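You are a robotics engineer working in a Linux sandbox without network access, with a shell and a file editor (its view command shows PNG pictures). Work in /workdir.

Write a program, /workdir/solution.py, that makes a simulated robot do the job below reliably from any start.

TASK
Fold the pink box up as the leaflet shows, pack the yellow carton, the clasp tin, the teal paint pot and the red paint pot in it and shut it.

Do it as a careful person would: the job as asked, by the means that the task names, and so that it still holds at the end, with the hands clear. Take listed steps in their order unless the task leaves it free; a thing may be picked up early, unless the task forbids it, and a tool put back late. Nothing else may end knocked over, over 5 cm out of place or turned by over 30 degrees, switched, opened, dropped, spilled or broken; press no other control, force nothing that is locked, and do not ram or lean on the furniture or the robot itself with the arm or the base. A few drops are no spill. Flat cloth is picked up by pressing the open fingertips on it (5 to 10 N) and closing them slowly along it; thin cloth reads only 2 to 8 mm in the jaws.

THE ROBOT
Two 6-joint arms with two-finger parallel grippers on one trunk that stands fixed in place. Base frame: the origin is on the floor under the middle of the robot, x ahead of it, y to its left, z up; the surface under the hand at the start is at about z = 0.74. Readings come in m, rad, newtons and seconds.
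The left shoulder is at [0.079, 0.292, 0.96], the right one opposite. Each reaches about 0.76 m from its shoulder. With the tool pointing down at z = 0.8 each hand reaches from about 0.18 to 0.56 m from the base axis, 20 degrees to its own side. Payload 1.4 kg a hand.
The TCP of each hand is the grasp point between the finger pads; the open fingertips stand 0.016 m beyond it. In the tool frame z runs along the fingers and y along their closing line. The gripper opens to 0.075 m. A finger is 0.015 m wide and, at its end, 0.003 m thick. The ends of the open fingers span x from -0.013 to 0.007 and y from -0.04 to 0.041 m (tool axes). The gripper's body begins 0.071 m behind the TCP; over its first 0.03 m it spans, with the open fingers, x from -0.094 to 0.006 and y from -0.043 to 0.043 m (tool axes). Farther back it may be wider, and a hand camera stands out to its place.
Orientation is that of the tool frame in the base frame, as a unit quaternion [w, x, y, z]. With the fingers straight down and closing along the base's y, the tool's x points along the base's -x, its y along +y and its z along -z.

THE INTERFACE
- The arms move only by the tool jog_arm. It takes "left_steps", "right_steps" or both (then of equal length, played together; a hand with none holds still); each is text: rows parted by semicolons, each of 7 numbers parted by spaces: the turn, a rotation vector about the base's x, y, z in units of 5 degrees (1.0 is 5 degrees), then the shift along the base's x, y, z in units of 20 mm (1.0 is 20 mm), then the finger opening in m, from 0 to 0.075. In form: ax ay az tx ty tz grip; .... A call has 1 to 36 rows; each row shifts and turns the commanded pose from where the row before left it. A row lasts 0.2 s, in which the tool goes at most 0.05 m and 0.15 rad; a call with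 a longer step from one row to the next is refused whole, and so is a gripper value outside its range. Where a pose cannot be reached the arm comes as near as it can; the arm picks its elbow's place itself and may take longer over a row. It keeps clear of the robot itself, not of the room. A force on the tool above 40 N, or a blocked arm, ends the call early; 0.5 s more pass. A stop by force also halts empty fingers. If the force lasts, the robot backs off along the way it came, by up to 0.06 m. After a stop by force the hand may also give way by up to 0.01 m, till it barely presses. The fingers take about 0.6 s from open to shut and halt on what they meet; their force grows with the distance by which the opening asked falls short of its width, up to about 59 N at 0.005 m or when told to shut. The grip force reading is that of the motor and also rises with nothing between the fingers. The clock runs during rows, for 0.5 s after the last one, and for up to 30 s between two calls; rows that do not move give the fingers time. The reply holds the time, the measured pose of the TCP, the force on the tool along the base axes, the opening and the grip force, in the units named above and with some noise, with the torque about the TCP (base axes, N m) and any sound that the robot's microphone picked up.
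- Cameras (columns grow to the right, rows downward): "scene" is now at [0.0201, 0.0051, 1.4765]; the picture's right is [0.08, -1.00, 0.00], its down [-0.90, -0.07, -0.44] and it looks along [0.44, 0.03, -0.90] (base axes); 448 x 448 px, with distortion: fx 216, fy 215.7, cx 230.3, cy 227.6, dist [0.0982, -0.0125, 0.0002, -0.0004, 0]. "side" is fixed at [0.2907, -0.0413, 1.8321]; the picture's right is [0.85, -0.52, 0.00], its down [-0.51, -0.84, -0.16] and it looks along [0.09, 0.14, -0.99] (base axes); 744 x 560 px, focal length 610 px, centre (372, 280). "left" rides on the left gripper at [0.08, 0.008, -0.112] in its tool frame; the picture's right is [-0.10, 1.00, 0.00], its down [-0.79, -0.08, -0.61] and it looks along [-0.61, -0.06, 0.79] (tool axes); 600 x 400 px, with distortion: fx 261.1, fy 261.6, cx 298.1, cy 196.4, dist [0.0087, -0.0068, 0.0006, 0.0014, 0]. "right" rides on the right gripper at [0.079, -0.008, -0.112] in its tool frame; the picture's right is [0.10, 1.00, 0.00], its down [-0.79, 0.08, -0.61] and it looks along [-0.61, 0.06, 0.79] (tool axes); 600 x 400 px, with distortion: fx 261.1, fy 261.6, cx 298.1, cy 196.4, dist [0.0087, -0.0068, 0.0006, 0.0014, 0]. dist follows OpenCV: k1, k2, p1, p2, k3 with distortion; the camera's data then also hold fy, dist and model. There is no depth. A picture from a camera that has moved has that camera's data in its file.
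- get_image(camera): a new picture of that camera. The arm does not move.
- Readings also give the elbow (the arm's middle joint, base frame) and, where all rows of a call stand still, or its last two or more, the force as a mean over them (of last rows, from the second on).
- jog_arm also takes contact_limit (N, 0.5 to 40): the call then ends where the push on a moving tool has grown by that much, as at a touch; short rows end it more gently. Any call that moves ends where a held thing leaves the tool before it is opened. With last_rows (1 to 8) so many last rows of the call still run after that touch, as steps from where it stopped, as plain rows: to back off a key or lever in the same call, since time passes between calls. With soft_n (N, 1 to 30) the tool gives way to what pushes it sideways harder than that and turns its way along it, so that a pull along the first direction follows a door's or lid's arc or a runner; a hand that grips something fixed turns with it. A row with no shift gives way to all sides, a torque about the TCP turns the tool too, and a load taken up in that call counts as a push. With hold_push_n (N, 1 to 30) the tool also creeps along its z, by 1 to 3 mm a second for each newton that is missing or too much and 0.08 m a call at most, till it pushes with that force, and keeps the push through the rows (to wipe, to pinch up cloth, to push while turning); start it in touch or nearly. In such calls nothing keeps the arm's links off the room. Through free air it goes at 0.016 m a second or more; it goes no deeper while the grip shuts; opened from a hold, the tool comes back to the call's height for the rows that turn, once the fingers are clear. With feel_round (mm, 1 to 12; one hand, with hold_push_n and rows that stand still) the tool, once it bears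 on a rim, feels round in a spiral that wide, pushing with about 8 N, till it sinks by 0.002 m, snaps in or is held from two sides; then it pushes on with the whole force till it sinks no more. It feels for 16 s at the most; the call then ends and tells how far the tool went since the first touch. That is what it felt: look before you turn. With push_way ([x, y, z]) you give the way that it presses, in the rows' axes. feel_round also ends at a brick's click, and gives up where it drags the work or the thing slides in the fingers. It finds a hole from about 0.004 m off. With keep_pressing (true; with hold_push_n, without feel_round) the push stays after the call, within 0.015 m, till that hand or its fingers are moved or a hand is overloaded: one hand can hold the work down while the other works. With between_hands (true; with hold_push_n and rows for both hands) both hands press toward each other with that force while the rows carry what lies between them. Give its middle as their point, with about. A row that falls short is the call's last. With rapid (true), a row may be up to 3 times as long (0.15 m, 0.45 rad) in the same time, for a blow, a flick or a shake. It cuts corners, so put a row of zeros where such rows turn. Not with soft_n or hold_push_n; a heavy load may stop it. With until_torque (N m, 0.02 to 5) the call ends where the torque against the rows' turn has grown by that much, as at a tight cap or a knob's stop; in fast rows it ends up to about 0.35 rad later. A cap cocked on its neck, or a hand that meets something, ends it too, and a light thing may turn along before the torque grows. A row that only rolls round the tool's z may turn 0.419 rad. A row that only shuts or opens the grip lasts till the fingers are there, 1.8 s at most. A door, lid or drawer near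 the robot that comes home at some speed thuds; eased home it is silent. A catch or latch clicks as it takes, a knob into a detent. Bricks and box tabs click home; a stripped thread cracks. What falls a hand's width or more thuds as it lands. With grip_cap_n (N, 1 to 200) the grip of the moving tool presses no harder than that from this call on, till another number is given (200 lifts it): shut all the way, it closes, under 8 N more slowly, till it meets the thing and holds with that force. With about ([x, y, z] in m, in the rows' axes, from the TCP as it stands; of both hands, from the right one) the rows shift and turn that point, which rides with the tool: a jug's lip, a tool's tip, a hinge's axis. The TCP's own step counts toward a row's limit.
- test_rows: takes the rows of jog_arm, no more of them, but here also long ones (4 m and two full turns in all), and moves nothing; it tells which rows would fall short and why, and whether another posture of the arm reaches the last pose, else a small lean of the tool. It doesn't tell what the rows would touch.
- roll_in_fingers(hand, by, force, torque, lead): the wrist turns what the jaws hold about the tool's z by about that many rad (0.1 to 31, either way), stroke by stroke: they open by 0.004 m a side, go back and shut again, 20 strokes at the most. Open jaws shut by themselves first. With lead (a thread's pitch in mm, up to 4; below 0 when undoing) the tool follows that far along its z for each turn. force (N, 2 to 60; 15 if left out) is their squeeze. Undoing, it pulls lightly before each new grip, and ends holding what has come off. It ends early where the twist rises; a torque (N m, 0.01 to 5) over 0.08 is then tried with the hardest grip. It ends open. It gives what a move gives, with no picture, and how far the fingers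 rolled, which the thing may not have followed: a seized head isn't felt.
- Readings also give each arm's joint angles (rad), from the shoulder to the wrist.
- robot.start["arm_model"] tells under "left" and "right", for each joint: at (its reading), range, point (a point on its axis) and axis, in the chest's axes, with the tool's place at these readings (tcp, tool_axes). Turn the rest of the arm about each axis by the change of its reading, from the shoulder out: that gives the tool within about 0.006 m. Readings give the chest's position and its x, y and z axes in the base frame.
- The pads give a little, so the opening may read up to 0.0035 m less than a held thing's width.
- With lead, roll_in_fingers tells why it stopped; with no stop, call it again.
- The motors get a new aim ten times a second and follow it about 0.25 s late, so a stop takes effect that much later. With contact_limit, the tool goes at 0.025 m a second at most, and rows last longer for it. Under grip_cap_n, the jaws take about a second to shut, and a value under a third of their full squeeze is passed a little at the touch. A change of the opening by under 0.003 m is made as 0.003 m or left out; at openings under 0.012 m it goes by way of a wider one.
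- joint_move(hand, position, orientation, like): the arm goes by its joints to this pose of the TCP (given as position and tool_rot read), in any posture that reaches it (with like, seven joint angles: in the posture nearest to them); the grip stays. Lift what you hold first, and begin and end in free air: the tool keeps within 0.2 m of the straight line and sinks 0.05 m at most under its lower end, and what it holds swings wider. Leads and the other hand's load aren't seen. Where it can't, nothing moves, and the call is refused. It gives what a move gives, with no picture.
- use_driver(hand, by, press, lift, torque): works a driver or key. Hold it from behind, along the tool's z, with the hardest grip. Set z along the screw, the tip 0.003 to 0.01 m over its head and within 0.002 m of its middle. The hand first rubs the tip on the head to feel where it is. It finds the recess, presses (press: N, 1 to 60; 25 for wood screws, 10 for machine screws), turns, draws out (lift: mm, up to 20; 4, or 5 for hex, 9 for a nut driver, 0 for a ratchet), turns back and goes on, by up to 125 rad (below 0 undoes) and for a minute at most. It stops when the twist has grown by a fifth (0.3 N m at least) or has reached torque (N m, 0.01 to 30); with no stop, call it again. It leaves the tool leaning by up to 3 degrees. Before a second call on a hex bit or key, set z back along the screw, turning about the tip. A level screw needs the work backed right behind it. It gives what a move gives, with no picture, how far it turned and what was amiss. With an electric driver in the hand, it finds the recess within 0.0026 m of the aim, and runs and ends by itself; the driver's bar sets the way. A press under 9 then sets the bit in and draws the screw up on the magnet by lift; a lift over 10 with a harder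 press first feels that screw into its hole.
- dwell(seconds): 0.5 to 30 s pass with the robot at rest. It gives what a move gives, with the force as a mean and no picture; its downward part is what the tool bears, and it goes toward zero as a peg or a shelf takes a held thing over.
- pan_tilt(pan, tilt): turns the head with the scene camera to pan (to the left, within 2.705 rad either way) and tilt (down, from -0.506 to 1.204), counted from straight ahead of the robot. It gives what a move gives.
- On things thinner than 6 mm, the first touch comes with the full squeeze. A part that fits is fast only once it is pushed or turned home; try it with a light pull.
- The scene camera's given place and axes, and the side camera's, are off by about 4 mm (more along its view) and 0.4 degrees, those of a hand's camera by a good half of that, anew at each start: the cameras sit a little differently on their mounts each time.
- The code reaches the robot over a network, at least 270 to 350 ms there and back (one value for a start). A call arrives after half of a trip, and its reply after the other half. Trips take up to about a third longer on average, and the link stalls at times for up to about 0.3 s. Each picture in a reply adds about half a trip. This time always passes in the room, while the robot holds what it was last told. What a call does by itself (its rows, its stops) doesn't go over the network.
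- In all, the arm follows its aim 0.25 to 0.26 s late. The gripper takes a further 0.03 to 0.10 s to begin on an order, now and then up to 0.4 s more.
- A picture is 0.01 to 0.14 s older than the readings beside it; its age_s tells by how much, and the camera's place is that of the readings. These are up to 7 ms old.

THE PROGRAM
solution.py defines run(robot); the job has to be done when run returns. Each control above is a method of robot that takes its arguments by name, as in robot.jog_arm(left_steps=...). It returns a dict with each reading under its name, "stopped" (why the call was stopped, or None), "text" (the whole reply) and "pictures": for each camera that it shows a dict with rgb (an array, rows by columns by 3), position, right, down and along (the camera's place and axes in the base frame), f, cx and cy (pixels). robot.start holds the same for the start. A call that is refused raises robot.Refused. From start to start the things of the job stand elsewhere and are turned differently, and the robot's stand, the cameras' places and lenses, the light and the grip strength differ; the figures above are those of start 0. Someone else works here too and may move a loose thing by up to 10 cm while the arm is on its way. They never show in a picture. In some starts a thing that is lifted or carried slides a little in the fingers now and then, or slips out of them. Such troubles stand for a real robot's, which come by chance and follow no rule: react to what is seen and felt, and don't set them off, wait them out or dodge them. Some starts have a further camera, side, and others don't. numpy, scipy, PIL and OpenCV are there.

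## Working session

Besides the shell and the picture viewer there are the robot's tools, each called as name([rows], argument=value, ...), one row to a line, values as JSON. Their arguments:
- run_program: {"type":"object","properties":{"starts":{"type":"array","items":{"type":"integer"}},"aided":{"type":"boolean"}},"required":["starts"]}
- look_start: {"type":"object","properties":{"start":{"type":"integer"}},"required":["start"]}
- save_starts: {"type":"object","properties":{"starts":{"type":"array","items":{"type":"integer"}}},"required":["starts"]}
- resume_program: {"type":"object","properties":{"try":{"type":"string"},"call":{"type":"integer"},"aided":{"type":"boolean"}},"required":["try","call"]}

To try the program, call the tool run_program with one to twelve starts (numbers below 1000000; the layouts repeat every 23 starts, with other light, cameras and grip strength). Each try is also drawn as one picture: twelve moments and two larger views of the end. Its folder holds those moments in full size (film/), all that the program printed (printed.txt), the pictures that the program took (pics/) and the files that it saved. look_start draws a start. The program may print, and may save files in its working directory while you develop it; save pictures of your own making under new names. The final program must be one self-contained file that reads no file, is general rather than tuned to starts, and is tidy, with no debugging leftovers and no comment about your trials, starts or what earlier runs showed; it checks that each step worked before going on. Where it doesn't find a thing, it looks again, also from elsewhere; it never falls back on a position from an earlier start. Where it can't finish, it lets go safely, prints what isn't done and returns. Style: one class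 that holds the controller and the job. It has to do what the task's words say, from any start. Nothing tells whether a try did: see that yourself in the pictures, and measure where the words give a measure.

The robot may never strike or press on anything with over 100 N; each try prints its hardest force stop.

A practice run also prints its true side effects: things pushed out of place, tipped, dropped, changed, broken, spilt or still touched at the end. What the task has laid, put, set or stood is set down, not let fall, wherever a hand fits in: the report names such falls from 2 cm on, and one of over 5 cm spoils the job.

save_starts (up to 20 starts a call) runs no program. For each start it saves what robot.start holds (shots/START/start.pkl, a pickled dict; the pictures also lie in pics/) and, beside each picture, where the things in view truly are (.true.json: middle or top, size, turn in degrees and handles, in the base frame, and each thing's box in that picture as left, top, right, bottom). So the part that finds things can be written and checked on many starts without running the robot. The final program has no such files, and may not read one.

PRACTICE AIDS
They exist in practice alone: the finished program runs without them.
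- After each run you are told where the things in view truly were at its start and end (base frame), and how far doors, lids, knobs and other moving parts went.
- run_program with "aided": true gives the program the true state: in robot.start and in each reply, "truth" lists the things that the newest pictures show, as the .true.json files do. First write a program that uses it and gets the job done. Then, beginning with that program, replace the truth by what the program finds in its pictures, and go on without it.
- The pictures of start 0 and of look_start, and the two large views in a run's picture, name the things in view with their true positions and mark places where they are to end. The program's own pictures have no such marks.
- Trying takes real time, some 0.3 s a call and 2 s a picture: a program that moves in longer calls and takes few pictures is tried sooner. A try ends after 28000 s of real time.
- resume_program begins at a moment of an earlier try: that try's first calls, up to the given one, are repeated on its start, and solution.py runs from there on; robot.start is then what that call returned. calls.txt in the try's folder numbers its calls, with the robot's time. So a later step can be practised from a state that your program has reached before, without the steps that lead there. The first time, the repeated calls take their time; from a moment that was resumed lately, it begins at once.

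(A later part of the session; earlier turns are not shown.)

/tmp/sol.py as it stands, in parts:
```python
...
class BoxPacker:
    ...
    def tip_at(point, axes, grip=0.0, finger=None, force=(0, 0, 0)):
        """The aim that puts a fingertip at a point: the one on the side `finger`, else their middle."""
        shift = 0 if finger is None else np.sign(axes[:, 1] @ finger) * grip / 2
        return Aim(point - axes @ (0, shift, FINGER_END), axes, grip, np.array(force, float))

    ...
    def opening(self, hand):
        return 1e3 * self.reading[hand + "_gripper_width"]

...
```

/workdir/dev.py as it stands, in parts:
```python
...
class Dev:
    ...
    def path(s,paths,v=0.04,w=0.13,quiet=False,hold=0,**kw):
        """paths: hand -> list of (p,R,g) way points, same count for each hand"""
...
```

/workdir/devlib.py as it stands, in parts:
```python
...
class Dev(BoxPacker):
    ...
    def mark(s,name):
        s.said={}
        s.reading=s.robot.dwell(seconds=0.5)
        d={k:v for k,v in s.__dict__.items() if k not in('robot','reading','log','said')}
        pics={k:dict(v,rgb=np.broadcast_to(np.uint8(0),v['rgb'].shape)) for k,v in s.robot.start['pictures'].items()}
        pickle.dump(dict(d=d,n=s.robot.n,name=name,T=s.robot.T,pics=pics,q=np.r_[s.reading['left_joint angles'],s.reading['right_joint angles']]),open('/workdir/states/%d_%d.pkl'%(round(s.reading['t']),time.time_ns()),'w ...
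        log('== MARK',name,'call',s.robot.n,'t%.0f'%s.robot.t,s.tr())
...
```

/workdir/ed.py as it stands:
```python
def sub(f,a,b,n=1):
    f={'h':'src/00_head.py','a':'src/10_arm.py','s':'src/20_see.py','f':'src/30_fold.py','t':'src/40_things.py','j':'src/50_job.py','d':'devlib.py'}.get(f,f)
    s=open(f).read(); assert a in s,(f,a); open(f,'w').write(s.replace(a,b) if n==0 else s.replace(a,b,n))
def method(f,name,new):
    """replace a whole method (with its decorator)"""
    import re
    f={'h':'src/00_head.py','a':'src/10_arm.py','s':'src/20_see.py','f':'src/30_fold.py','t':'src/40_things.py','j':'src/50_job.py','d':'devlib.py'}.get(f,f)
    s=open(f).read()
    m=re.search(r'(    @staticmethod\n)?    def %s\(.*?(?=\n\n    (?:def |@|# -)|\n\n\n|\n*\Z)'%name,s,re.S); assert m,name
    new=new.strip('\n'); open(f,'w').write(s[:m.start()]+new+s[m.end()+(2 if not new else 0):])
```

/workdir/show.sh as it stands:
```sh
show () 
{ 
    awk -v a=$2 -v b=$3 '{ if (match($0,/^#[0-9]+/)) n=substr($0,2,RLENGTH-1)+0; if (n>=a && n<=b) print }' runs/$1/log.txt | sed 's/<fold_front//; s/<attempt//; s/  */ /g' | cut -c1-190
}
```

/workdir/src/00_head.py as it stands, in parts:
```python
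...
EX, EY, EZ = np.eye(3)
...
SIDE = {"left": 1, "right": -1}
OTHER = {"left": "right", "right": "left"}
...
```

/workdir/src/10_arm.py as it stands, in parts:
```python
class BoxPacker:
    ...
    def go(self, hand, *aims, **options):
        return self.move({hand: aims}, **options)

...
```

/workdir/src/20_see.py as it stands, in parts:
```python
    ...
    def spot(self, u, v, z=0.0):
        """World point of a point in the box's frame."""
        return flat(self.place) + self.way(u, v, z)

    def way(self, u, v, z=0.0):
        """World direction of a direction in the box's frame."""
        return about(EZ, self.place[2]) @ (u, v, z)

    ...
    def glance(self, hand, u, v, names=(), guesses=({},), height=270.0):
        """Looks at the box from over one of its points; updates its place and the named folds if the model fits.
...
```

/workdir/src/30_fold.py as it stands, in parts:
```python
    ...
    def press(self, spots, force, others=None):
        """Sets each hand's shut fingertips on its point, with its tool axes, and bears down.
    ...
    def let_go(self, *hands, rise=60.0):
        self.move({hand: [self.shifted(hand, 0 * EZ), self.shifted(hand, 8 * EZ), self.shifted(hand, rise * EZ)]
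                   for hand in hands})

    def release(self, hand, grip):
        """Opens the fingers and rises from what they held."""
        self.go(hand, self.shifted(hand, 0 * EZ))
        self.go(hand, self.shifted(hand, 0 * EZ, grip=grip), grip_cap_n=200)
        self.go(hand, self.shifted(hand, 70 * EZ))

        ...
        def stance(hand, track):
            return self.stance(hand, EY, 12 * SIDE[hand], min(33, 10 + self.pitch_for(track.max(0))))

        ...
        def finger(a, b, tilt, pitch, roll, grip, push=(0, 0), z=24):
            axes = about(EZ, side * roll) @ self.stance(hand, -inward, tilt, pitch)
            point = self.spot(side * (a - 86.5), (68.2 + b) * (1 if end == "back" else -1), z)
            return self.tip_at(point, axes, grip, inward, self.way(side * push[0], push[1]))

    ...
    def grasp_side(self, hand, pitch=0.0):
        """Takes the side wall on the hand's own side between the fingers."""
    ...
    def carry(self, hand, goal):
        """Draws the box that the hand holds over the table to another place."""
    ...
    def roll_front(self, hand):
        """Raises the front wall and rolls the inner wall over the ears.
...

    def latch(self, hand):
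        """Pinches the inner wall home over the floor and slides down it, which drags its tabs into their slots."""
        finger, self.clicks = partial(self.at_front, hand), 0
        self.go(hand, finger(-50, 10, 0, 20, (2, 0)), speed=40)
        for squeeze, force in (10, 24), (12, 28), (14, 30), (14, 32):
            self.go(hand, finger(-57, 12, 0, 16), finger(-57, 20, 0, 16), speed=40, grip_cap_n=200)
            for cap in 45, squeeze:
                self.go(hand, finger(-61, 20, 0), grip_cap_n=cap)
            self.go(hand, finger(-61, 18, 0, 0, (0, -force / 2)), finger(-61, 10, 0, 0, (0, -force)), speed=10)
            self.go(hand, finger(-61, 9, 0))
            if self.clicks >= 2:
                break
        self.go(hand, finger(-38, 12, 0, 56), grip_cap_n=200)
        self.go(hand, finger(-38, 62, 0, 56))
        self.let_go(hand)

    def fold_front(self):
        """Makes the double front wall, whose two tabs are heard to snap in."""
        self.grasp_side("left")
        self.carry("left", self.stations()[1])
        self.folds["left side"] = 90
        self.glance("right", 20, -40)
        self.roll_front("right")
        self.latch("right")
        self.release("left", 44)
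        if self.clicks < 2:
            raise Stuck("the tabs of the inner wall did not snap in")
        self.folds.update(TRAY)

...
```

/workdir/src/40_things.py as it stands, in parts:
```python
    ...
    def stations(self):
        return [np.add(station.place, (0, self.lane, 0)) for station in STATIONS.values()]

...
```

```bash
cd /workdir; cat ed.py; cat > solution.py <<'EOF'
import sys; sys.path.insert(0,'/workdir')
from devlib import *
def run(robot):
    d=Dev(robot)
    d.grasp_side("left"); d.carry("left", d.stations()[1]); d.folds["left side"]=90
    d.glance("right",20,-40); d.roll_front("right")
    d.mark('rolled'); print(d.robot.n)
    for k in ('front wall','wall top','inner wall','pink box'): print(d.robot.T[k])
EOF
```

```text
def sub(f,a,b,n=1):
    f={'h':'src/00_head.py','a':'src/10_arm.py','s':'src/20_see.py','f':'src/30_fold.py','t':'src/40_things.py','j':'src/50_job.py','d':'devlib.py'}.get(f,f)
    s=open(f).read(); assert a in s,(f,a); open(f,'w').write(s.replace(a,b) if n==0 else s.replace(a,b,n))
def method(f,name,new):
    """replace a whole method (with its decorator)"""
    import re
    f={'h':'src/00_head.py','a':'src/10_arm.py','s':'src/20_see.py','f':'src/30_fold.py','t':'src/40_things.py','j':'src/50_job.py','d':'devlib.py'}.get(f,f)
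    s=open(f).read()
    m=re.search(r'(    @staticmethod\n)?    def %s\(.*?(?=\n\n    (?:def |@|# -)|\n\n\n|\n*\Z)'%name,s,re.S); assert m,name
    new=new.strip('\n'); open(f,'w').write(s[:m.start()]+new+s[m.end()+(2 if not new else 0):])
```

resume_program(try="065_start74", call=210, aided=true)

```text
start 74: the program ran to its end; ended at 470 s after 27 calls; force stops 0; side effects: kit box front is still touched; kit box inner is still touched; kit box left side is still touched; picture: runs/066_start74/film.png
truly, at the start (base frame, m): pink box middle [0.464, 0.082, 0.741], turned -109.0 degrees; yellow carton middle [0.5, -0.147, 0.753], turned -98.0 degrees; pink box inside top [0.466, 0.081, 0.743], turned -109.0 degrees; clasp tin middle [0.609, -0.164, 0.751], turned -147.0 degrees; teal paint pot middle [0.469, 0.329, 0.756], turned 139.0 degrees; red paint pot middle [0.483, 0.265, 0.756], turned 140.0 degrees; folded t-shirt middle [0.45, -0.513, 0.771], turned -89.0 degrees; pink clay dish middle [0.34, 0.564, 0.751], turned -90.0 degrees; folded t-shirt middle [0.441, -0.51, 0.75], turned -91.0 degrees; green clay dish middle [0.34, 0.476, 0.751], turned -90.0 degrees; price tag middle [0.425, 0.52, 0.765], turned -90.0 degrees; green cat key ring middle [0.33, 0.687, 0.773], turned -90.0 degrees; card holder middle [0.425, 0.52, 0.747], turned -90.0 degrees; blue bear key ring middle [0.39, 0.687, 0.773], turned -90.0 degrees; stepped side panel middle [0.55, 0.558, 0.854], turned -90.0 degrees; stepped side panel middle [0.55, 0.482, 0.854], turned -90.0 degrees
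truly, at the end (base frame, m): pink box middle [0.413, 0.044, 0.742], turned -43.0 degrees; yellow carton middle [0.548, -0.331, 0.753], turned 180.0 degrees; pink box inside top [0.414, 0.045, 0.743], turned -43.0 degrees; clasp tin middle [0.542, -0.237, 0.751], turned -148.0 degrees; teal paint pot middle [0.469, 0.329, 0.756], turned 139.0 degrees; red paint pot middle [0.401, 0.312, 0.756], turned 125.0 degrees; pink box right front ear middle [0.408, -0.045, 0.764], turned to 89.8 degrees (shut 90.0, open 0.0); pink box left side middle [0.35, 0.103, 0.764], turned to 91.0 degrees (shut 90.0, open 0.0); pink box inner wall middle [0.375, 0.004, 0.765], turned to 57.2 degrees (shut 90.0, open 0.0); pink box front wall middle [0.364, -0.008, 0.764], turned to 90.4 degrees (shut 90.0, open 0.0); pink box wall top middle [0.367, -0.005, 0.786], turned to 98.0 degrees (shut 90.0, open 0.0); pink box left back ear middle [0.417, 0.138, 0.763], turned to 81.6 degrees (shut 90.0, open 0.0); pink box right side middle [0.476, -0.015, 0.765], turned to 90.6 degrees (shut 90.0, open 0.0); pink box left front ear middle [0.324, 0.033, 0.764], turned to 89.8 degrees (shut 90.0, open 0.0); pink box back wall middle [0.477, 0.113, 0.742], turned to 0.4 degrees (shut 90.0, open 0.0); pink box right back ear middle [0.507, 0.056, 0.764], turned to 79.1 degrees (shut 90.0, open 0.0)
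truly, parts that move: pink box left front ear turns from 90 (shut) to 0 (open) degrees: -0 at the start, -9.4 to 150.4 on the way, 89.8 at the end; pink box inner wall turns from 90 (shut) to 0 (open) degrees: 0 at the start, 0 to 57.2 on the way, 57.2 at the end; pink box wall top turns from 90 (shut) to 0 (open) degrees: -0 at the start, -0 to 98.4 on the way, 98 at the end; pink box front wall turns from 90 (shut) to 0 (open) degrees: -0 at the start, -0 to 90.7 on the way, 90.4 at the end; pink box left side turns from 90 (shut) to 0 (open) degrees: 0 at the start, 0 to 140.2 on the way, 91 at the end; pink box right front ear turns from 90 (shut) to 0 (open) degrees: -0 at the start, -33.1 to 152.5 on the way, 89.8 at the end; pink box right side turns from 90 (shut) to 0 (open) degrees: 0 at the start, 0 to 147.9 on the way, 90.6 at the end; pink box back wall turns from 90 (shut) to 0 (open) degrees: -0 at the start, -0 to 15.1 on the way, 0.4 at the end
237
{'name': 'pink box front wall', 'centre': [0.364, -0.008, 0.764], 'moves': 'turns', 'axis': [-0.73, 0.68, 0.0], 'pivot': [0.364, -0.008, 0.742], 'now': 90.4, 'shut_open': [90.0, 0.0]}
{'name': 'pink box wall top', 'centre': [0.367, -0.005, 0.786], 'moves': 'turns', 'axis': [-0.73, 0.68, 0.0], 'pivot': [0.364, -0.008, 0.787], 'now': 98.0, 'shut_open': [90.0, 0.0]}
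{'name': 'pink box inner wall', 'centre': [0.375, 0.004, 0.765], 'handles': [[0.379, 0.008, 0.753]], 'moves': 'turns', 'axis': [-0.73, 0.68, 0.0], 'pivot': [0.369, -0.003, 0.786], 'now': 57.2, 'shut_open': [90.0, 0.0]}
{'name': 'pink box', 'centre': [0.413, 0.044, 0.742], 'size': [0.173, 0.143, 0.003], 'yaw': -43.0, 'tilt': 0, 'foot_top_z': [0.74, 0.743]}
```

```bash
cd /workdir; cat > solution.py <<'EOF'
import sys; sys.path.insert(0,'/workdir')
from devlib import *
def run(robot):
    d=Dev(robot); s=d
    def ang(tag):
        T=d.robot.T; a=[T[k]['now'] for k in ('front wall','wall top','inner wall')]
        c=np.radians(np.cumsum(a)); L=np.array([45.1,6.8,46.6])
        print(tag,d.robot.n,a,'foot v %.2f z %.2f'%(-71.5-L@np.cos(c),L@np.sin(c)),'w %.1f'%d.opening('right'),'gf',d.reading['right_gripper_force'],'clicks',d.clicks,'tilt',T['pink box']['tilt'])
    hand='right'; finger=partial(s.at_front,hand); s.clicks=0
    s.go(hand, finger(-50, 10, 0, 20, (2, 0)), speed=40); ang('a')
    s.go(hand, finger(-57, 12, 0, 16), finger(-57, 20, 0, 16), speed=40, grip_cap_n=200); ang('b')
    for cap in 45,10:
        s.go(hand, finger(-61, 20, 0), grip_cap_n=cap); ang('cap%d'%cap)
    s.release('left',44); ang('released')
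    axes=s.stance('left',s.way(-1,0),25)
    s.press({'left':(s.spot(-55,-68,48),axes)},5); ang('p5')
    for f in 10,15,20,25,30:
        s.go('left',s.tip_at(s.spot(-55,-68,48),axes,force=-f*EZ)); ang('p%d'%f)
        if s.clicks>=2: break
    s.go(hand, finger(-61, 20, 0,14), grip_cap_n=200); ang('open')
    s.go(hand, finger(-61, 20, 0), grip_cap_n=20); ang('shut')
    s.let_go('left'); ang('up')
EOF
```

```text
(no output)
```

resume_program(try="066_start74", call=237, aided=true)

```text
start 74: the program ran to its end; ended at 497 s after 20 calls; force stops 0; side effects: kit box front is still touched; kit box inner is still touched; picture: runs/067_start74/film.png
truly, at the start (base frame, m): pink box middle [0.464, 0.082, 0.741], turned -109.0 degrees; yellow carton middle [0.5, -0.147, 0.753], turned -98.0 degrees; pink box inside top [0.466, 0.081, 0.743], turned -109.0 degrees; clasp tin middle [0.609, -0.164, 0.751], turned -147.0 degrees; teal paint pot middle [0.469, 0.329, 0.756], turned 139.0 degrees; red paint pot middle [0.483, 0.265, 0.756], turned 140.0 degrees; folded t-shirt middle [0.45, -0.513, 0.771], turned -89.0 degrees; pink clay dish middle [0.34, 0.564, 0.751], turned -90.0 degrees; folded t-shirt middle [0.441, -0.51, 0.75], turned -91.0 degrees; green clay dish middle [0.34, 0.476, 0.751], turned -90.0 degrees; price tag middle [0.425, 0.52, 0.765], turned -90.0 degrees; green cat key ring middle [0.33, 0.687, 0.773], turned -90.0 degrees; card holder middle [0.425, 0.52, 0.747], turned -90.0 degrees; blue bear key ring middle [0.39, 0.687, 0.773], turned -90.0 degrees; stepped side panel middle [0.55, 0.558, 0.854], turned -90.0 degrees; stepped side panel middle [0.55, 0.482, 0.854], turned -90.0 degrees
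truly, at the end (base frame, m): pink box middle [0.413, 0.044, 0.741], turned -45.0 degrees; yellow carton middle [0.548, -0.331, 0.753], turned 180.0 degrees; pink box inside top [0.414, 0.046, 0.743], turned -45.0 degrees; clasp tin middle [0.542, -0.237, 0.751], turned -148.0 degrees; teal paint pot middle [0.469, 0.329, 0.756], turned 139.0 degrees; red paint pot middle [0.401, 0.312, 0.756], turned 125.0 degrees; pink box right front ear middle [0.406, -0.045, 0.764], turned to 89.7 degrees (shut 90.0, open 0.0); pink box wall top middle [0.365, -0.004, 0.787], turned to 87.6 degrees (shut 90.0, open 0.0); pink box inner wall middle [0.367, -0.002, 0.765], turned to 93.0 degrees (shut 90.0, open 0.0); pink box front wall middle [0.362, -0.007, 0.764], turned to 90.0 degrees (shut 90.0, open 0.0); pink box right side middle [0.474, -0.017, 0.764], turned to 89.1 degrees (shut 90.0, open 0.0); pink box left front ear middle [0.323, 0.037, 0.764], turned to 89.7 degrees (shut 90.0, open 0.0); pink box left side middle [0.351, 0.105, 0.764], turned to 89.1 degrees (shut 90.0, open 0.0); pink box right back ear middle [0.508, 0.053, 0.764], turned to 79.0 degrees (shut 90.0, open 0.0); pink box back wall middle [0.479, 0.111, 0.742], turned to 0.4 degrees (shut 90.0, open 0.0); pink box left back ear middle [0.42, 0.139, 0.764], turned to 81.4 degrees (shut 90.0, open 0.0)
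truly, parts that move: pink box left front ear turns from 90 (shut) to 0 (open) degrees: 79.2 at the start, 79.1 to 90.8 on the way, 89.7 at the end; pink box right front ear turns from 90 (shut) to 0 (open) degrees: 81.1 at the start, 81 to 98.1 on the way, 89.7 at the end; pink box left side turns from 90 (shut) to 0 (open) degrees: 68.7 at the start, 68.7 to 91.4 on the way, 89.1 at the end; pink box right side turns from 90 (shut) to 0 (open) degrees: 79.2 at the start, 78.4 to 90.6 on the way, 89.1 at the end; pink box front wall turns from 90 (shut) to 0 (open) degrees: 0.1 at the start, 0.1 to 90.7 on the way, 90 at the end; pink box left back ear turns from 90 (shut) to 0 (open) degrees: 81.7 at the start, 81.4 to 81.7 on the way, 81.4 at the end; pink box wall top turns from 90 (shut) to 0 (open) degrees: -0 at the start, -0 to 98.4 on the way, 87.6 at the end; pink box right back ear turns from 90 (shut) to 0 (open) degrees: 79.3 at the start, 79 to 79.3 on the way, 79 at the end
a 239 [89.6, 70.3, 107.2] foot v -63.07 z 0.90 w 20.6 gf 0.1 clicks 0 tilt 0
b 240 [89.7, 70.7, 106.6] foot v -62.89 z 0.84 w 15.6 gf 0.5 clicks 0 tilt 0
cap45 241 [90.3, 71.3, 108.9] foot v -65.22 z 0.65 w 8.5 gf 42.0 clicks 0 tilt 0
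cap10 242 [90.3, 71.3, 108.9] foot v -65.22 z 0.65 w 8.5 gf 41.5 clicks 0 tilt 0
released 245 [90.2, 71.3, 108.9] foot v -65.22 z 0.66 w 8.5 gf 41.6 clicks 0 tilt 0
p5 249 [90.1, 71.4, 108.8] foot v -65.22 z 0.66 w 8.5 gf 41.6 clicks 0 tilt 0
p10 250 [90.1, 71.4, 108.8] foot v -65.22 z 0.66 w 8.5 gf 41.1 clicks 0 tilt 0
p15 251 [90.1, 71.4, 108.7] foot v -65.14 z 0.66 w 8.5 gf 41.5 clicks 0 tilt 0
p20 252 [90.1, 71.5, 108.7] foot v -65.21 z 0.65 w 8.5 gf 41.0 clicks 0 tilt 0
p25 253 [90.1, 71.5, 108.7] foot v -65.21 z 0.65 w 8.5 gf 41.3 clicks 0 tilt 0
p30 254 [90.1, 71.5, 108.6] foot v -65.13 z 0.65 w 8.5 gf 42.2 clicks 0 tilt 0
open 255 [90.4, 85.5, 93.5] foot v -63.91 z -1.01 w 13.7 gf 0.5 clicks 2 tilt 0
shut 256 [90.1, 87.6, 93.0] foot v -65.20 z -1.22 w 9.2 gf 21.9 clicks 2 tilt 0
up 257 [90.0, 87.6, 93.0] foot v -65.19 z -1.21 w 9.2 gf 22.2 clicks 2 tilt 0
```

```bash
cd /workdir; cat > /tmp/e.py <<'EOF'
from ed import *
method('f','latch','''
    def latch(self, hand):
        """Pinches the inner wall home; the other hand bears on its top, and the tabs snap in as the pinch eases."""
        finger, presser, self.clicks = partial(self.at_front, hand), OTHER[hand], 0
        top = self.spot(55 * SIDE[hand], -68, 48), self.stance(presser, self.way(SIDE[hand], 0), 25)
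        self.go(hand, finger(-50, 10, 0, 20, (2, 0)), finger(-57, 15, 0, 16), speed=40, grip_cap_n=200)
        self.go(hand, finger(-61, 15, 0), grip_cap_n=45)
        self.release(presser, 44)
        self.press({presser: top}, 12)
        for force, squeeze in (22, 10), (28, 20), (30, 45), (33, 45):
            self.go(presser, self.tip_at(*top, force=-force * EZ), speed=40)
            self.go(hand, finger(-59, 15, 0, 14), grip_cap_n=200)
            self.go(hand, finger(-61, 15, 0), grip_cap_n=squeeze)
            if self.clicks >= 2:
                break
        self.go(hand, finger(-38, 15, 0, 56), grip_cap_n=200)
        self.go(hand, finger(-38, 62, 0, 56))
        self.let_go(*SIDE)
''')
sub('f','''        self.latch("right")
        self.release("left", 44)
''','''        self.latch("right")
''')
EOF
python /tmp/e.py 2>&1 || PYTHONPATH=/workdir python /tmp/e.py; . ./show.sh; grep -n "MARK\|TROUBLE\|>>" runs/065_start76/log.txt | cut -c1-200 | tail -22; show 065_start76 393 470 | cut -c1-175
```

```text
24:== MARK survey call 44 t88  | 454 56 1 y-90 t0
88:== MARK clear_the_way call 108 t186  | 454 56 1 y-90 t0
99:== MARK lay_blank call 119 t208  | 381 43 2 y-90 t0
151:== MARK fold_sides call 171 t321 LS=71 RS=83 RFE=-18 RBE=-18 | 380 47 1 y-90 t0
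211:== MARK fold_ears call 231 t425 LS=68 RS=79 LFE=79 RFE=81 LBE=82 RBE=82 | 380 48 1 y-90 t0
242:   >> #262 stopped in row 1 (right hand): the held thing left the tool; the commanded pose is now the measured one
245:   >> #264 stopped in row 2 (right hand): the held thing left the tool; the commanded pose is now the measured one
265:   >> #283 heard: click, click
274:== MARK fold_front call 291 t522 LS=91 RS=89 LFE=90 RFE=90 LBE=82 RBE=82 FW=89 WT=85 IW=94 | 408 42 1 y-45 t0
342:== MARK fold_wings call 359 t653 LS=90 RS=89 LFE=90 RFE=90 LBE=81 RBE=82 FW=89 WT=85 IW=94 BW=14 | 350 39 1 y-89 t0
376:== MARK fold_flap call 393 t724 LS=90 RS=89 LBE=81 RBE=82 WT=85 BW=14 LW=99 RW=100 FL=49 | 397 101 1 y-180 t0
441:   TROUBLE #471 Stuck('the clasp tin could not be put into the box') ['attempt', 'pack_all', 'pack']
530:   TROUBLE #571 Stuck('the clasp tin could not be put into the box') ['attempt', 'pack_all', 'pack']
548:   >> #591 stopped in row 4 (right hand): the force on the tool passed its limit at 41 N (the readings are from after the stop); the commanded pose is now the measured one
649:   TROUBLE #706 Stuck('the clasp tin could not be put into the box') ['attempt', 'pack_all', 'pack']
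#394 t727 travel<park<overview r tip [141.4 380.2 264. ] err [-2. 0.6 -1. ] F [-2 -1 2] w0 | 397 101 1 y-180 t0
#395 t729 travel<swing_aside<overview l tip [ 187.4 -325.6 268.9] err [ 1.4 -1. 3.9] F [2 0 0] w0 r tip [187.2 525.2 266.3] err [0.4 1.4 1.3] F [ 1 -2 -1] w0 | 397 101 1 y-180
#398 t734 travel<park<overview l tip [ 145.9 -181.4 266. ] err [ 2.8 -0.9 1. ] F [ 0 -1 -2] w0 r tip [144. 379.9 266.5] err [0.6 0.2 1.5] F [-2 0 3] w0 | 397 101 1 y-180 t0
#399 t745 travel<glance<look r tip [ 73.4 -7.6 168.3] err [ 1.2 -0.8 1.2] F [ 4 7 -3] w0 | 397 101 1 y-180 t0
 LOOK #400 share 0.86 [ 402. 102.1 -179.8] err [5. 1.1 0.2] 
#401 t750 travel<take<pack r tip [-160.2 358.3 68.4] err [-3.3 -2.4 2.4] F [0 0 2] w70 | 397 101 1 y-180 t0
#402 t751 settle<take<pack r tip [-156.7 361.6 64.2] err [ 0.1 0.9 -1.9] F [-5 -1 0] w70 | 397 101 1 y-180 t0
#403 t752 settle<take<pack r tip [-156.3 360.7 65.4] err [ 0.7 -0.2 -0.6] F [-6 1 -1] w70 | 397 101 1 y-180 t0
 note seen yellow carton [ 557. -258. 1.] 0.8 2.5 T [ 553. -259. 0.]
#405 t754 travel<take<pack r tip [-154.9 360.5 53. ] err [-0.4 -0.4 1.9] F [-1 1 2] w70 | 397 101 1 y-180 t0
#406 t755 settle<take<pack r tip [-154.1 361. 51.5] err [0.3 0.2 0.5] F [0 1 2] w70 | 397 101 1 y-180 t0
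 note seen yellow carton [ 556. -259.5 1. ] 0.8 1.8 T [ 553. -259. 0.]
#408 t758 take<pack<pack_all r tip [-152.1 361.5 6.9] err [ 1.3 -0.7 0.8] F [0 0 2] w70 | 397 101 1 y-180 t0
#409 t760 take<pack<pack_all r tip [-152.9 360.4 6.2] err [ 0.6 -1.8 0.1] F [-4 -1 2] w47 | 397 101 1 y-180 t0
#410 t765 bring<put<pack r tip [28.3 19.1 63.1] err [ 2. -0.9 -0.6] F [ 3 6 -1] w47 | 397 101 1 y-180 t0
#411 t766 settle<bring<put r tip [26.6 19.8 64.1] err [ 0.5 -0.3 0.3] F [0 1 0] w47 | 397 101 1 y-180 t0
#412 t768 bring<put<pack r tip [27. 20.4 9.4] err [0.9 0.2 0.8] F [1 0 3] w47 | 397 101 1 y-180 t0
#413 t769 release<put<pack r tip [27. 20.4 9.4] err [0.9 0.2 0.8] F [1 0 4] w47 | 397 101 1 y-180 t0
#414 t771 release<put<pack r tip [27.2 20.1 9.7] err [ 1.1 -0.1 1.1] F [0 1 0] w57 | 397 101 1 y-180 t0
#415 t772 release<put<pack r tip [26. 20.5 76. ] err [-0. 0.4 -2.5] F [-1 -1 -3] w57 | 397 101 1 y-180 t0
#416 t776 travel<take<put_aside r tip [ 74.8 108.2 67.8] err [1.5 0.3 1.6] F [0 1 1] w72 | 397 101 1 y-180 t0
#417 t777 settle<take<put_aside r tip [ 73.9 108.4 65.9] err [ 0.5 0.4 -0.2] F [4 4 1] w72 | 397 101 1 y-180 t0
 note seen clasp tin [347.5 41.5 0. ] 0.48 49.4 T [ 399. -356. 70.]
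#419 t781 travel<park<overview r tip [145.6 382.4 265.3] err [-2.5 0.9 0.3] F [-2 0 2] w72 | 397 101 1 y-180 t0
#420 t784 travel<swing_aside<overview l tip [ 187.8 -324.9 268.1] err [-0.7 -2.1 3.1] F [ 2 1 -2] w0 r tip [193.9 526.8 266.1] err [1.9 1.2 1.1] F [ 0 0 -2] w72 | 397 101 1 y-
#423 t788 travel<park<overview l tip [ 149. -179.9 265.3] err [ 3.1 -1.3 0.3] F [-1 1 -2] w0 r tip [150. 380. 266.9] err [ 1.9 -1.5 1.9] F [-1 0 2] w72 | 397 101 1 y-180 t0
#424 t794 travel<take<put_aside r tip [ 64.6 -37.6 69.3] err [0.7 0.2 2.6] F [1 1 3] w72 | 397 101 1 y-180 t0
#425 t795 settle<take<put_aside r tip [ 64.3 -37.6 65.6] err [ 0.4 0.1 -1.1] F [1 1 1] w72 | 397 101 1 y-180 t0
 note seen clasp tin [323. 117. 0.] 0.53 24.21 T [ 399. -356. 70.]
#427 t798 travel<take<put_aside r tip [ 78.7 -16.7 53.9] err [-0.5 -0.6 2.8] F [4 5 1] w72 | 397 101 1 y-180 t0
#428 t799 settle<take<put_aside r tip [ 78.9 -16.4 51.9] err [-0.4 -0.3 0.8] F [1 1 2] w72 | 397 101 1 y-180 t0
 note seen clasp tin [330.5 192.5 0. ] 0.54 75.87 T [ 399. -356. 70.]
#430 t802 travel<take<put_aside r tip [ 73.2 -93.5 54.2] err [0.3 0.4 2.5] F [0 0 3] w72 | 397 101 1 y-180 t0
#431 t803 settle<take<put_aside r tip [ 73.9 -93.1 50.9] err [ 1. 0.7 -0.8] F [0 0 2] w72 | 397 101 1 y-180 t0
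#432 t804 settle<take<put_aside r tip [ 73.4 -93. 51.4] err [ 0.5 0.9 -0.3] F [1 1 1] w72 | 397 101 1 y-180 t0
 note seen clasp tin [288. 158. 0.] 0.42 54.74 T [ 399. -356. 70.]
#434 t810 travel<park<overview r tip [147.6 381.3 266. ] err [-0.5 -0.3 1. ] F [-2 -1 2] w72 | 397 101 1 y-180 t0
#435 t812 travel<swing_aside<overview l tip [ 190.3 -326.2 267.8] err [ 1.9 -3.4 2.8] F [-2 -1 2] w0 r tip [192.1 523. 265.6] err [ 0.2 -2.4 0.6] F [ 0 0 -1] w72 | 397 101 1 y
#438 t817 travel<park<overview l tip [ 147.9 -181.7 266.5] err [ 2. -3.1 1.5] F [-1 2 2] w0 r tip [150.6 381.6 265.3] err [2.4 0. 0.3] F [ 1 2 -1] w72 | 397 101 1 y-180 t0
#439 t823 travel<take<put_aside r tip [ 62.6 -37.1 69.2] err [-1.3 0.7 2.5] F [ 0 -1 3] w72 | 397 101 1 y-180 t0
#440 t824 settle<take<put_aside r tip [ 64.5 -38.1 66.8] err [ 0.6 -0.3 0.1] F [0 0 2] w72 | 397 101 1 y-180 t0
 note seen clasp tin [325.5 119. 0. ] 0.52 21.1 T [ 399. -356. 70.]
#442 t830 travel<park<overview r tip [148.5 382.5 266.1] err [0.4 0.9 1.1] F [ 0 -1 0] w72 | 397 101 1 y-180 t0
#443 t832 travel<swing_aside<overview l tip [ 186.8 -324.3 268.7] err [-1.7 -1.5 3.7] F [ 1 -1 0] w0 r tip [194.1 524.9 265.5] err [ 2.1 -0.5 0.6] F [ 1 -1 0] w72 | 397 101 1 
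#446 t836 travel<park<overview l tip [ 147. -178.8 267.6] err [ 1.1 -0.2 2.6] F [-2 1 0] w0 r tip [149.8 381.2 266. ] err [ 1.6 -0.3 1. ] F [ 2 0 -2] w72 | 397 101 1 y-180 t0
#447 t843 travel<take<put_aside r tip [ 63.6 -37.8 69.9] err [0.3 0.4 3.2] F [0 0 2] w72 | 397 101 1 y-180 t0
#448 t844 settle<take<put_aside r tip [ 63.9 -38.2 66.3] err [ 0.4 0.2 -0.4] F [3 1 2] w72 | 397 101 1 y-180 t0
 note seen clasp tin [325. 118.5 0. ] 0.51 22.5 T [ 399. -356. 70.]
#450 t849 travel<park<overview r tip [146.8 382.3 268.6] err [-1.3 0.7 3.6] F [-2 -1 2] w72 | 397 101 1 y-180 t0
#451 t852 travel<swing_aside<overview l tip [ 187.1 -327.2 267.8] err [-1.3 -4.4 2.8] F [-1 1 -1] w0 r tip [191.5 524.8 264.1] err [-0.4 -0.7 -0.9] F [1 0 0] w72 | 397 101 1 y
#454 t856 travel<park<overview l tip [ 147.5 -180.1 267. ] err [ 1.6 -1.5 2. ] F [ 0 -1 -2] w0 r tip [149.2 381.5 263.7] err [ 1.1 -0.1 -1.3] F [-1 0 1] w72 | 397 101 1 y-180 
#455 t862 travel<take<put_aside r tip [ 64.2 -40.6 69.4] err [ 0.3 -2.8 2.6] F [0 0 1] w72 | 397 101 1 y-180 t0
#456 t863 settle<take<put_aside r tip [ 63.6 -38.5 65.9] err [-0.3 -0.8 -0.8] F [ 0 -1 1] w72 | 397 101 1 y-180 t0
 note seen clasp tin [324. 118.5 0. ] 0.5 22.41 T [ 399. -356. 70.]
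#458 t869 travel<park<overview r tip [148.7 379.9 263.7] err [ 0.6 -1.6 -1.3] F [ 0 -1 2] w72 | 397 101 1 y-180 t0
#459 t871 travel<swing_aside<overview l tip [ 186.2 -324.2 268.4] err [-2.3 -1.4 3.4] F [ 0 -1 1] w0 r tip [192.7 524.6 266.2] err [ 0.8 -0.8 1.2] F [ 1 -2 0] w72 | 397 101 1 
#462 t876 travel<park<overview l tip [ 146.3 -178.1 266.5] err [0.4 0.6 1.5] F [ 1 0 -2] w0 r tip [151.1 382.3 265.7] err [3. 0.7 0.7] F [-1 0 1] w72 | 397 101 1 y-180 t0
#463 t882 travel<take<put_aside r tip [ 61.9 -39.4 67.8] err [-2. -1.5 1. ] F [0 1 3] w72 | 397 101 1 y-180 t0
#464 t883 settle<take<put_aside r tip [ 65.3 -37.1 64.6] err [ 1.3 0.6 -2.1] F [-2 0 0] w72 | 397 101 1 y-180 t0
#465 t884 settle<take<put_aside r tip [ 63.9 -37.5 67.1] err [0.1 0.2 0.4] F [-1 1 -2] w72 | 397 101 1 y-180 t0
 note seen clasp tin [322.5 118. 0. ] 0.52 23.75 T [ 399. -356. 70.]
#467 t889 travel<park<overview r tip [147.6 381.2 265.5] err [-0.5 -0.4 0.5] F [-2 0 2] w72 | 397 101 1 y-180 t0
#468 t892 travel<swing_aside<overview l tip [ 185.4 -323. 268. ] err [-3. -0.1 3. ] F [ 1 1 -1] w0 r tip [194.4 524.9 265.5] err [ 2.5 -0.6 0.5] F [0 0 1] w72 | 397 101 1 y-18
```

```bash
cd /workdir; cat src/40_things.py
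```

```text
    # ------------------------------------------------------------------ the table

    @staticmethod
    def read_map(cells, points):
        index = np.round((points[..., :2] - MAP_LOW) / CELL).astype(int).clip(0, np.array(cells.shape) - 1)
        return cells[index[..., 0], index[..., 1]]

    @staticmethod
    def distance(mask):
        """For each cell of the map, how far it is from a mask."""
        return CELL * ndimage.distance_transform_edt(~mask)

    @staticmethod
    def cells():
        return np.stack(np.meshgrid(*map(np.arange, MAP_LOW, MAP_HIGH, (CELL, CELL)), indexing="ij"), -1)

    def covered(self, outlines):
        """The cells of the map that lie under these outlines."""
        return self.paint(self.cells().shape[:2], [(outline[:, :2] - MAP_LOW) / CELL for outline in outlines]) > 0

    def bare_table(self, picture):
        """The cells that are table with nothing on it but the blank and the things found so far."""
        _, colours = self.plan_view(picture, MAP_LOW, MAP_HIGH, CELL)
        logs = cv2.GaussianBlur(np.log(colours + 8), (0, 0), 0.8)
        bare = ((np.hypot(*np.gradient(logs, axis=(0, 1))).max(-1) < 0.025)
                & (logs.mean(-1) > np.median(logs[50:120].mean(-1)) - 0.55))
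        bare |= self.distance(self.covered(self.panels(self.place, self.folds))) < 18
        for name, place in self.things.items():
            bare |= self.gap(name, place, self.cells()) < 34
        labels = ndimage.label(ndimage.binary_opening(bare, iterations=2))[0]
        return (labels > 0) & (np.bincount(labels.ravel())[labels] > 2500)

    def bridged(self, mask, gap):
        """A mask with its narrow gaps filled."""
        return self.distance(self.distance(mask) > gap / 2) > gap / 2

    # ------------------------------------------------------------------ the things to pack

    def likeness(self, picture, name, places, margin):
        """How clearly the picture shows a thing, by its edges and its colour, at each place (x, y, turn).

        Colours are compared at `margin` to either side of its top rim and of the near part of its foot.
        """
        thing, normals = THINGS[name], polar(np.arange(0, 360, 15)).T
        rim = normals * thing.width / 2
        if thing.length != thing.width:
            half = np.array([thing.length, thing.width]) / 2
            corners, runs, normals = self.sides(half * [(1, 1), (-1, 1), (-1, -1), (1, -1)])
            rim = np.concatenate([corners + part * runs for part in np.linspace(0.1, 0.9, 6)])
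            normals = np.tile(normals, (6, 1))
        cos, sin = polar(places[:, 2:])[..., None]
        rim, normals = (cos * part + sin * part[:, ::-1] * (-1, 1) for part in (rim, normals))
        rim = rim + places[:, None, :2]
        near = ((picture["eye"][:2] - rim) * normals).sum(-1) > 0

        def colours(out, z):
            points = np.dstack([rim + out * normals, np.broadcast_to(z, near.shape)])
            return np.log(self.sample(picture, self.project(picture, points)) + 8)

        def edge(inside, outside):
            step = np.linalg.norm(inside - outside, axis=-1)
            return step / (step + 0.15) * (np.minimum(inside, outside).max(-1) > 2.2)

        top = colours(-margin, thing.height)
        edges = edge(top, colours(margin, thing.height)).mean(1) + 0.5 * (
            near * edge(colours(-margin, 0), colours(margin, 0))).sum(1) / near.sum(1).clip(1)
        contrast = top - colours(margin + 6, np.where(near, 0, thing.height))
        tint = (contrast @ np.transpose(thing.tints)).min(-1).clip(-1, 1).mean(1)
        return edges / 1.5 * tint.clip(thing.shape if "q" in picture else 0)

    def match(self, picture, name, middle, reach, finest, odds=None):
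        """The place within reach of `middle` where a thing shows best, and how well.

        The search goes from coarse steps to `finest` and leaves out the places of the other things.
        """
        def grid(half, step, swing, yaw_step):
            return np.array(list(itertools.product(*(step * np.arange(-(h // step), h // step + 1) for h in half),
                                                   np.arange(-swing, swing + 1, yaw_step) if oblong else [0])))

        oblong, step = THINGS[name].length != THINGS[name].width, 4.0
        places = flat(middle) + grid(np.broadcast_to(reach, 2), 1.5 * step, 80, 20)
        if odds is not None:
            places = places[self.read_map(odds, places) > 0.4]
        for other, place in self.things.items():
            if other != name:
                places = places[self.gap(other, place, places) > 10]
        while len(places):
            score = np.concatenate([self.likeness(picture, name, part, max(step, finest))
                                    for part in np.array_split(places, len(places) // 20000 + 1)])
            if odds is not None:
                score *= self.read_map(odds, places)
            best = np.argsort(-score)
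            if step < 0.6:
                return places[best[0]], score[best[0]]
            step /= 2
            places = (places[best[:int(10 * step), None]] + grid((2 * step,) * 2, step, 4 * step, 2 * step)).reshape(-1, 3)
        return flat(middle), 0.0

    def find_things(self, picture):
        """Finds the things that are not packed yet in a picture from the head; tells whether all showed."""
        self.things = dict(self.packed)
        bare = self.bare_table(picture) if self.table is None else self.table
        odds = (ndimage.uniform_filter(bare.astype(float), 50, mode="nearest") / 0.6).clip(0, 1)
        for _ in range(len(THINGS) - len(self.packed)):
            found = {name: self.match(picture, name, (470, 0), (290, 520), 4.0, odds)
                     for name in THINGS if name not in self.things}
            name = max(found, key=lambda name: found[name][1])
            self.scores = {**getattr(self, "scores", {}), name: found[name][1]}
            if found[name][1] < 0.3:
                return False
            self.things[name] = found[name][0]
        return True

    @staticmethod
    def gripping(name, place, pitch, lift=0.0, spare=22.0):
        """The aim that takes a thing at a place (x, y, heading of the hand's camera from it)."""
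        camera = flat(polar(place[2]))
        axes = about(np.cross(EZ, camera), pitch) @ np.column_stack([camera, np.cross(camera, EZ), -EZ])
        return Aim(flat(place, max(15.5, THINGS[name].height - 11) + lift) - axes @ (-3, 0, 7), axes, THINGS[name].width + spare, np.zeros(3))

    @staticmethod
    def gap(name, place, points):
        """How far points are from the outline of a thing, seen from above."""
        thing = THINGS[name]
        local = np.abs((points[..., :2] - place[:2]) @ about(EZ, place[2])[:2, :2])
        if thing.length == thing.width:
            return np.linalg.norm(local, axis=-1) - thing.width / 2
        beyond = local - (thing.length / 2, thing.width / 2)
        return np.linalg.norm(beyond.clip(0), axis=-1) + beyond.max(-1).clip(None, 0)

    def raised_card(self):
        """Points on the edges of the box that stand above the table."""
        points = self.carried(self.frames(self.place, self.folds), *self.rims[:2])
        return points[points[:, 2] > 6]

    def clearance(self, aim, card=np.zeros((0, 3)), but=None):
        """How far the gripper stays from the robot, from raised card and from all things but one."""
        corners = GRIPPER + (0, aim.grip / 2, FINGER_END)
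        points = aim.tcp + np.vstack([corners, corners * (1, -1, 1)]) @ aim.axes.T
        apart = points[:, None] - card
        gaps = [points[:, 0] - TRUNK_FRONT + 3 * (points[:, 2] - TRUNK_TOP).clip(0),
                np.hypot(points[:, 0] - 60, np.abs(points[:, 1]) - 300) - SHOULDER_RADIUS,
                np.maximum(np.hypot(apart[..., 0], apart[..., 1]), apart[..., 2]).min(1, initial=99) - 4]
        gaps += [np.maximum(self.gap(name, place, points), points[:, 2] - THINGS[name].height)
                 for name, place in self.things.items() if name != but]
        return np.min(gaps)

    def best_grasp(self, name, place, pitches):
        """The heading and pitch in which a thing at this place is taken most easily, and how easily (1: well)."""
        thing, card = THINGS[name], self.raised_card()
        home = np.degrees(np.arctan2(300 * SIDE[thing.hand] - place[1], 60 - place[0]))
        grasps = []
        for heading in place[2] + np.arange(0, 360, 15 if thing.length == thing.width else 180):
            for pitch in pitches:
                aims = [self.gripping(name, (*place[:2], heading), pitch, lift) for lift in (0, 55)]
                ease = min(1, min(self.slack(thing.hand, aim) for aim in aims) / 0.15, self.clearance(aims[0], card, name) / 15)
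                grasps.append((ease - abs(pitch - 22) / 200 - abs(wrap(heading - home)) / 900, wrap(heading), pitch, ease))
        return max(grasps)[1:]

    def seek_things(self):
        """Looks for the things from the head, and again with the head turned if one does not show."""
        if not any(self.find_things(self.overview(pan)) for pan in (0, -0.4, 0.4)):
            raise Stuck("not all of the things can be seen")

    def take(self, name, pitches):
        """Closes in on a thing till two looks agree, and grips it. Gives the pitch, or None if that failed."""
        thing, hand = THINGS[name], THINGS[name].hand
        self.park(OTHER[hand])
        for look in range(5):
            expected = self.things[name]
            heading, pitch, ease = self.best_grasp(name, expected, pitches)
            if ease < 0:
                self.draw_nearer(name)
                break
            hover = self.gripping(name, (*expected[:2], heading), pitch, 45 if look else 60)
            self.travel({hand: hover}, over=self.headroom(hand, hover))
            self.settle(hand, within=1.5)
            picture = self.shoot(hand)
            place, score = max(self.match(picture, name, expected, 18, 1.3),
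                               self.match(picture, name, expected, 80, 1.3, self.table), key=lambda found: found[1])
            moved = np.linalg.norm(place[:2] - expected[:2])
            self.note("seen", name, place, score, moved)
            if score < (0.3 if moved < 12 else 0.53):
                break
            self.things[name] = np.array([*place[:2], place[2] if thing.length != thing.width else heading])
            if look and moved < 3:
                place[2] = heading + wrap(self.things[name][2] - heading, 180)
                aim = self.gripping(name, place, pitch)
                if (self.go(hand, aim._replace(tcp=aim.tcp + 36 * EZ), aim, speed=80)
                        and self.go(hand, aim._replace(grip=0), grip_cap_n=18) and self.holds(name)):
                    self.things[name] = place
                    return pitch
                self.release(hand, aim.grip)
                break
        self.seek_things()
        return None

    def draw_nearer(self, name):
        """Draws a thing that cannot be gripped where it stands towards the hand's best reach, by its top."""
        hand, top = THINGS[name].hand, flat(self.things[name], THINGS[name].height)
        way = unit(flat((400, 250 * SIDE[hand])) - flat(top))
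        across_arm = unit(np.cross(EZ, top - (60, 300 * SIDE[hand], 0)))
        axes = self.stance(hand, across_arm, pitch=min(33, self.pitch_for(top)))
        self.press({hand: (top, axes)}, 7)
        self.go(hand, self.tip_at(top + 50 * way, axes, force=3.5 * way - 7 * EZ), speed=40)
        self.let_go(hand)

    def holds(self, name):
        return abs(self.opening(THINGS[name].hand) + 1 - THINGS[name].width) < 4

    def headroom(self, hand, goal):
        """How high a hand has to travel: low for a short way, else over all that stands on the table."""
        return 60 if np.linalg.norm(goal.tcp - self.aim[hand].tcp) < 40 else 125

    def bring(self, name, pitch, goal, floor=0.0, beside=np.zeros(3)):
        """Carries the gripped thing low over what is in the way and down to its goal; tells whether it got there."""
        hand, card = THINGS[name].hand, self.raised_card()
        tcp, axes = self.true_pose(hand)
        start = flat(tcp + axes @ (-3, 0, 7), np.degrees(np.arctan2(axes[1, 0], axes[0, 0])))
        base = np.array([60, 300 * SIDE[hand]])
        homes = [np.degrees(np.arctan2(*(base - place[:2])[::-1])) for place in (start, goal)]
        swing = wrap(homes[1] - homes[0]) + wrap(goal[2] - homes[1]) - wrap(start[2] - homes[0])
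        parts = np.linspace(0, 1, 3 + int(np.linalg.norm(goal[:2] - start[:2]) / 25 + abs(swing) / 20))
        places = start + parts[:, None] * (*(goal + beside - start)[:2], swing)
        lifts = [max(30, card[self.gap(name, place, card) < 35, 2].max(initial=0),
                     *(THINGS[other].height for other in self.things if other != name)) + 11 for place in places]
        aims = [self.gripping(name, place, pitch, lift)._replace(grip=0) for place, lift in zip(places, lifts)]
        if not (self.go(hand, *aims, speed=140, laden=True) and self.holds(name)):
            return False
        self.settle(hand, within=1.2)
        down = self.gripping(name, goal, pitch, floor)._replace(grip=0)
        aims = [down._replace(tcp=down.tcp + shift) for shift in (beside + 14 * EZ, 7 * EZ, 0)]
        if not (self.go(hand, *aims, speed=60, laden=True) and self.holds(name) and self.error(hand) < 8):
            return False
        self.settle(hand, within=1.5)
        return True

    def put(self, name, pitch, goal, floor=0.0, beside=np.zeros(3)):
        """Sets the gripped thing down at its goal, or else where it came from; tells whether it got to its goal."""
        thing = THINGS[name]
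        done = self.bring(name, pitch, goal, floor, beside)
        if not done and self.holds(name):
            self.bring(name, pitch, self.things[name])
        self.release(thing.hand, thing.width + 9)
        self.things[name] = goal
        if not done:
            self.seek_things()
        return done

    def stations(self):
        return [np.add(station.place, (0, self.lane, 0)) for station in STATIONS.values()]

    def swept(self):
        """The cells that the box and the hands beside it pass over during the whole job."""
        strokes = [self.place]
        while len(strokes) < 8:
            strokes.append(self.next_stroke(strokes[-1]))
        outlines = []
        for start, end in zip(strokes, strokes[1:]):
            outlines += [panel for part in np.linspace(0, 1, 7) for panel in self.panels(self.on_stroke(start, end, part), {})]
        places = self.stations()
        for start, end, station in zip([places[0], *places], places, STATIONS.values()):
            outlines += [panel for place in np.linspace(start, end, 13) for panel in self.panels(place, station.folds)]
            left, right, near, far = station.room
            outlines.append(flat(end) + np.array([(left, near, 0), (right, near, 0), (right, far, 0), (left, far, 0)])
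                            @ about(EZ, end[2]).T)
        return self.covered(outlines)

    def choose_lane(self):
        """Puts the work in the middle of the free stretch of the table, as far as both hands reach there."""
        free = self.table[55:105].all(0)
        labels = ndimage.label(free)[0]
        widest = np.flatnonzero(labels == np.bincount(labels[free]).argmax())
        self.lane = float(np.clip(MAP_LOW[1] + CELL * widest.mean() + 30, -35, 40))

    def spare_place(self, name, pitch, swept):
        """The nearest place off the box's way, on bare table, from which a thing is easy to take again."""
        thing, cells = THINGS[name], self.cells()
        room = np.minimum(self.distance(swept) - 22, self.distance(~self.table) - 12)
        for other, place in self.things.items():
            if other != name:
                room = np.minimum(room, self.gap(other, place, cells) - 30)
        reach = np.linalg.norm(cells - (60, 300 * SIDE[thing.hand]), axis=-1)
        cost = (np.linalg.norm(cells - self.things[name][:2], axis=-1) + 3 * (reach - 480).clip(0)
                + 3 * (290 - reach).clip(0) + 1e3 * (SIDE[thing.hand] * (cells[..., 1] - self.lane) < 0)
                + 8 * (thing.length / 2 + 10 - room).clip(0))
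        cost[room < thing.width / 2] = np.inf
        for index in np.argsort(cost[::3, ::3], axis=None)[:300]:
            place = flat(cells[::3, ::3].reshape(-1, 2)[index], 0)
            heading, _, ease = self.best_grasp(name, place, (pitch,))
            if ease > 0.5 and self.best_grasp(name, place, PACKING_PITCHES)[2] > 0.7:
                return flat(place, heading)
        raise Stuck(f"there is no room to put the {name} aside")

    def put_aside(self, name, swept):
        pitch = self.take(name, ALL_PITCHES)
        if pitch is not None:
            self.put(name, pitch, self.spare_place(name, pitch, swept))

    def clear_the_way(self):
        """Puts those things aside that the box or the hands would meet."""
        swept = self.swept()
        for _ in range(12):
            in_way = [name for name, place in self.things.items() if self.gap(name, place, self.cells()[swept]).min() < 12]
            if not in_way:
                return
            self.put_aside(min(in_way, key=lambda name: (THINGS[name].hand, -THINGS[name].length)), swept)
        raise Stuck("the table could not be cleared for the box")

    def slot(self, name):
        """The place and heading that a thing is to have in the box."""
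        u, v, heading = THINGS[name].slot
        return flat(self.spot(u, v), self.place[2] + heading)

    def inside(self, place):
        return (np.abs((place - self.place)[:2] @ about(EZ, self.place[2])[:2, :2]) < (80, 65)).all()

    def pack(self, name):
        """Sets a thing in its place in the box."""
        for _ in range(6):
            if self.best_grasp(name, self.things[name], PACKING_PITCHES)[2] < 0.4:
                self.put_aside(name, self.covered(self.panels(self.place, self.folds)))
                continue
            self.look(0, 0)
            pitch = self.take(name, PACKING_PITCHES)
            if pitch is not None and self.put(name, pitch, self.slot(name), CARD, self.way(THINGS[name].beside, 0)):
                self.packed[name] = self.slot(name)
                return
        raise Stuck(f"the {name} could not be put into the box")
```

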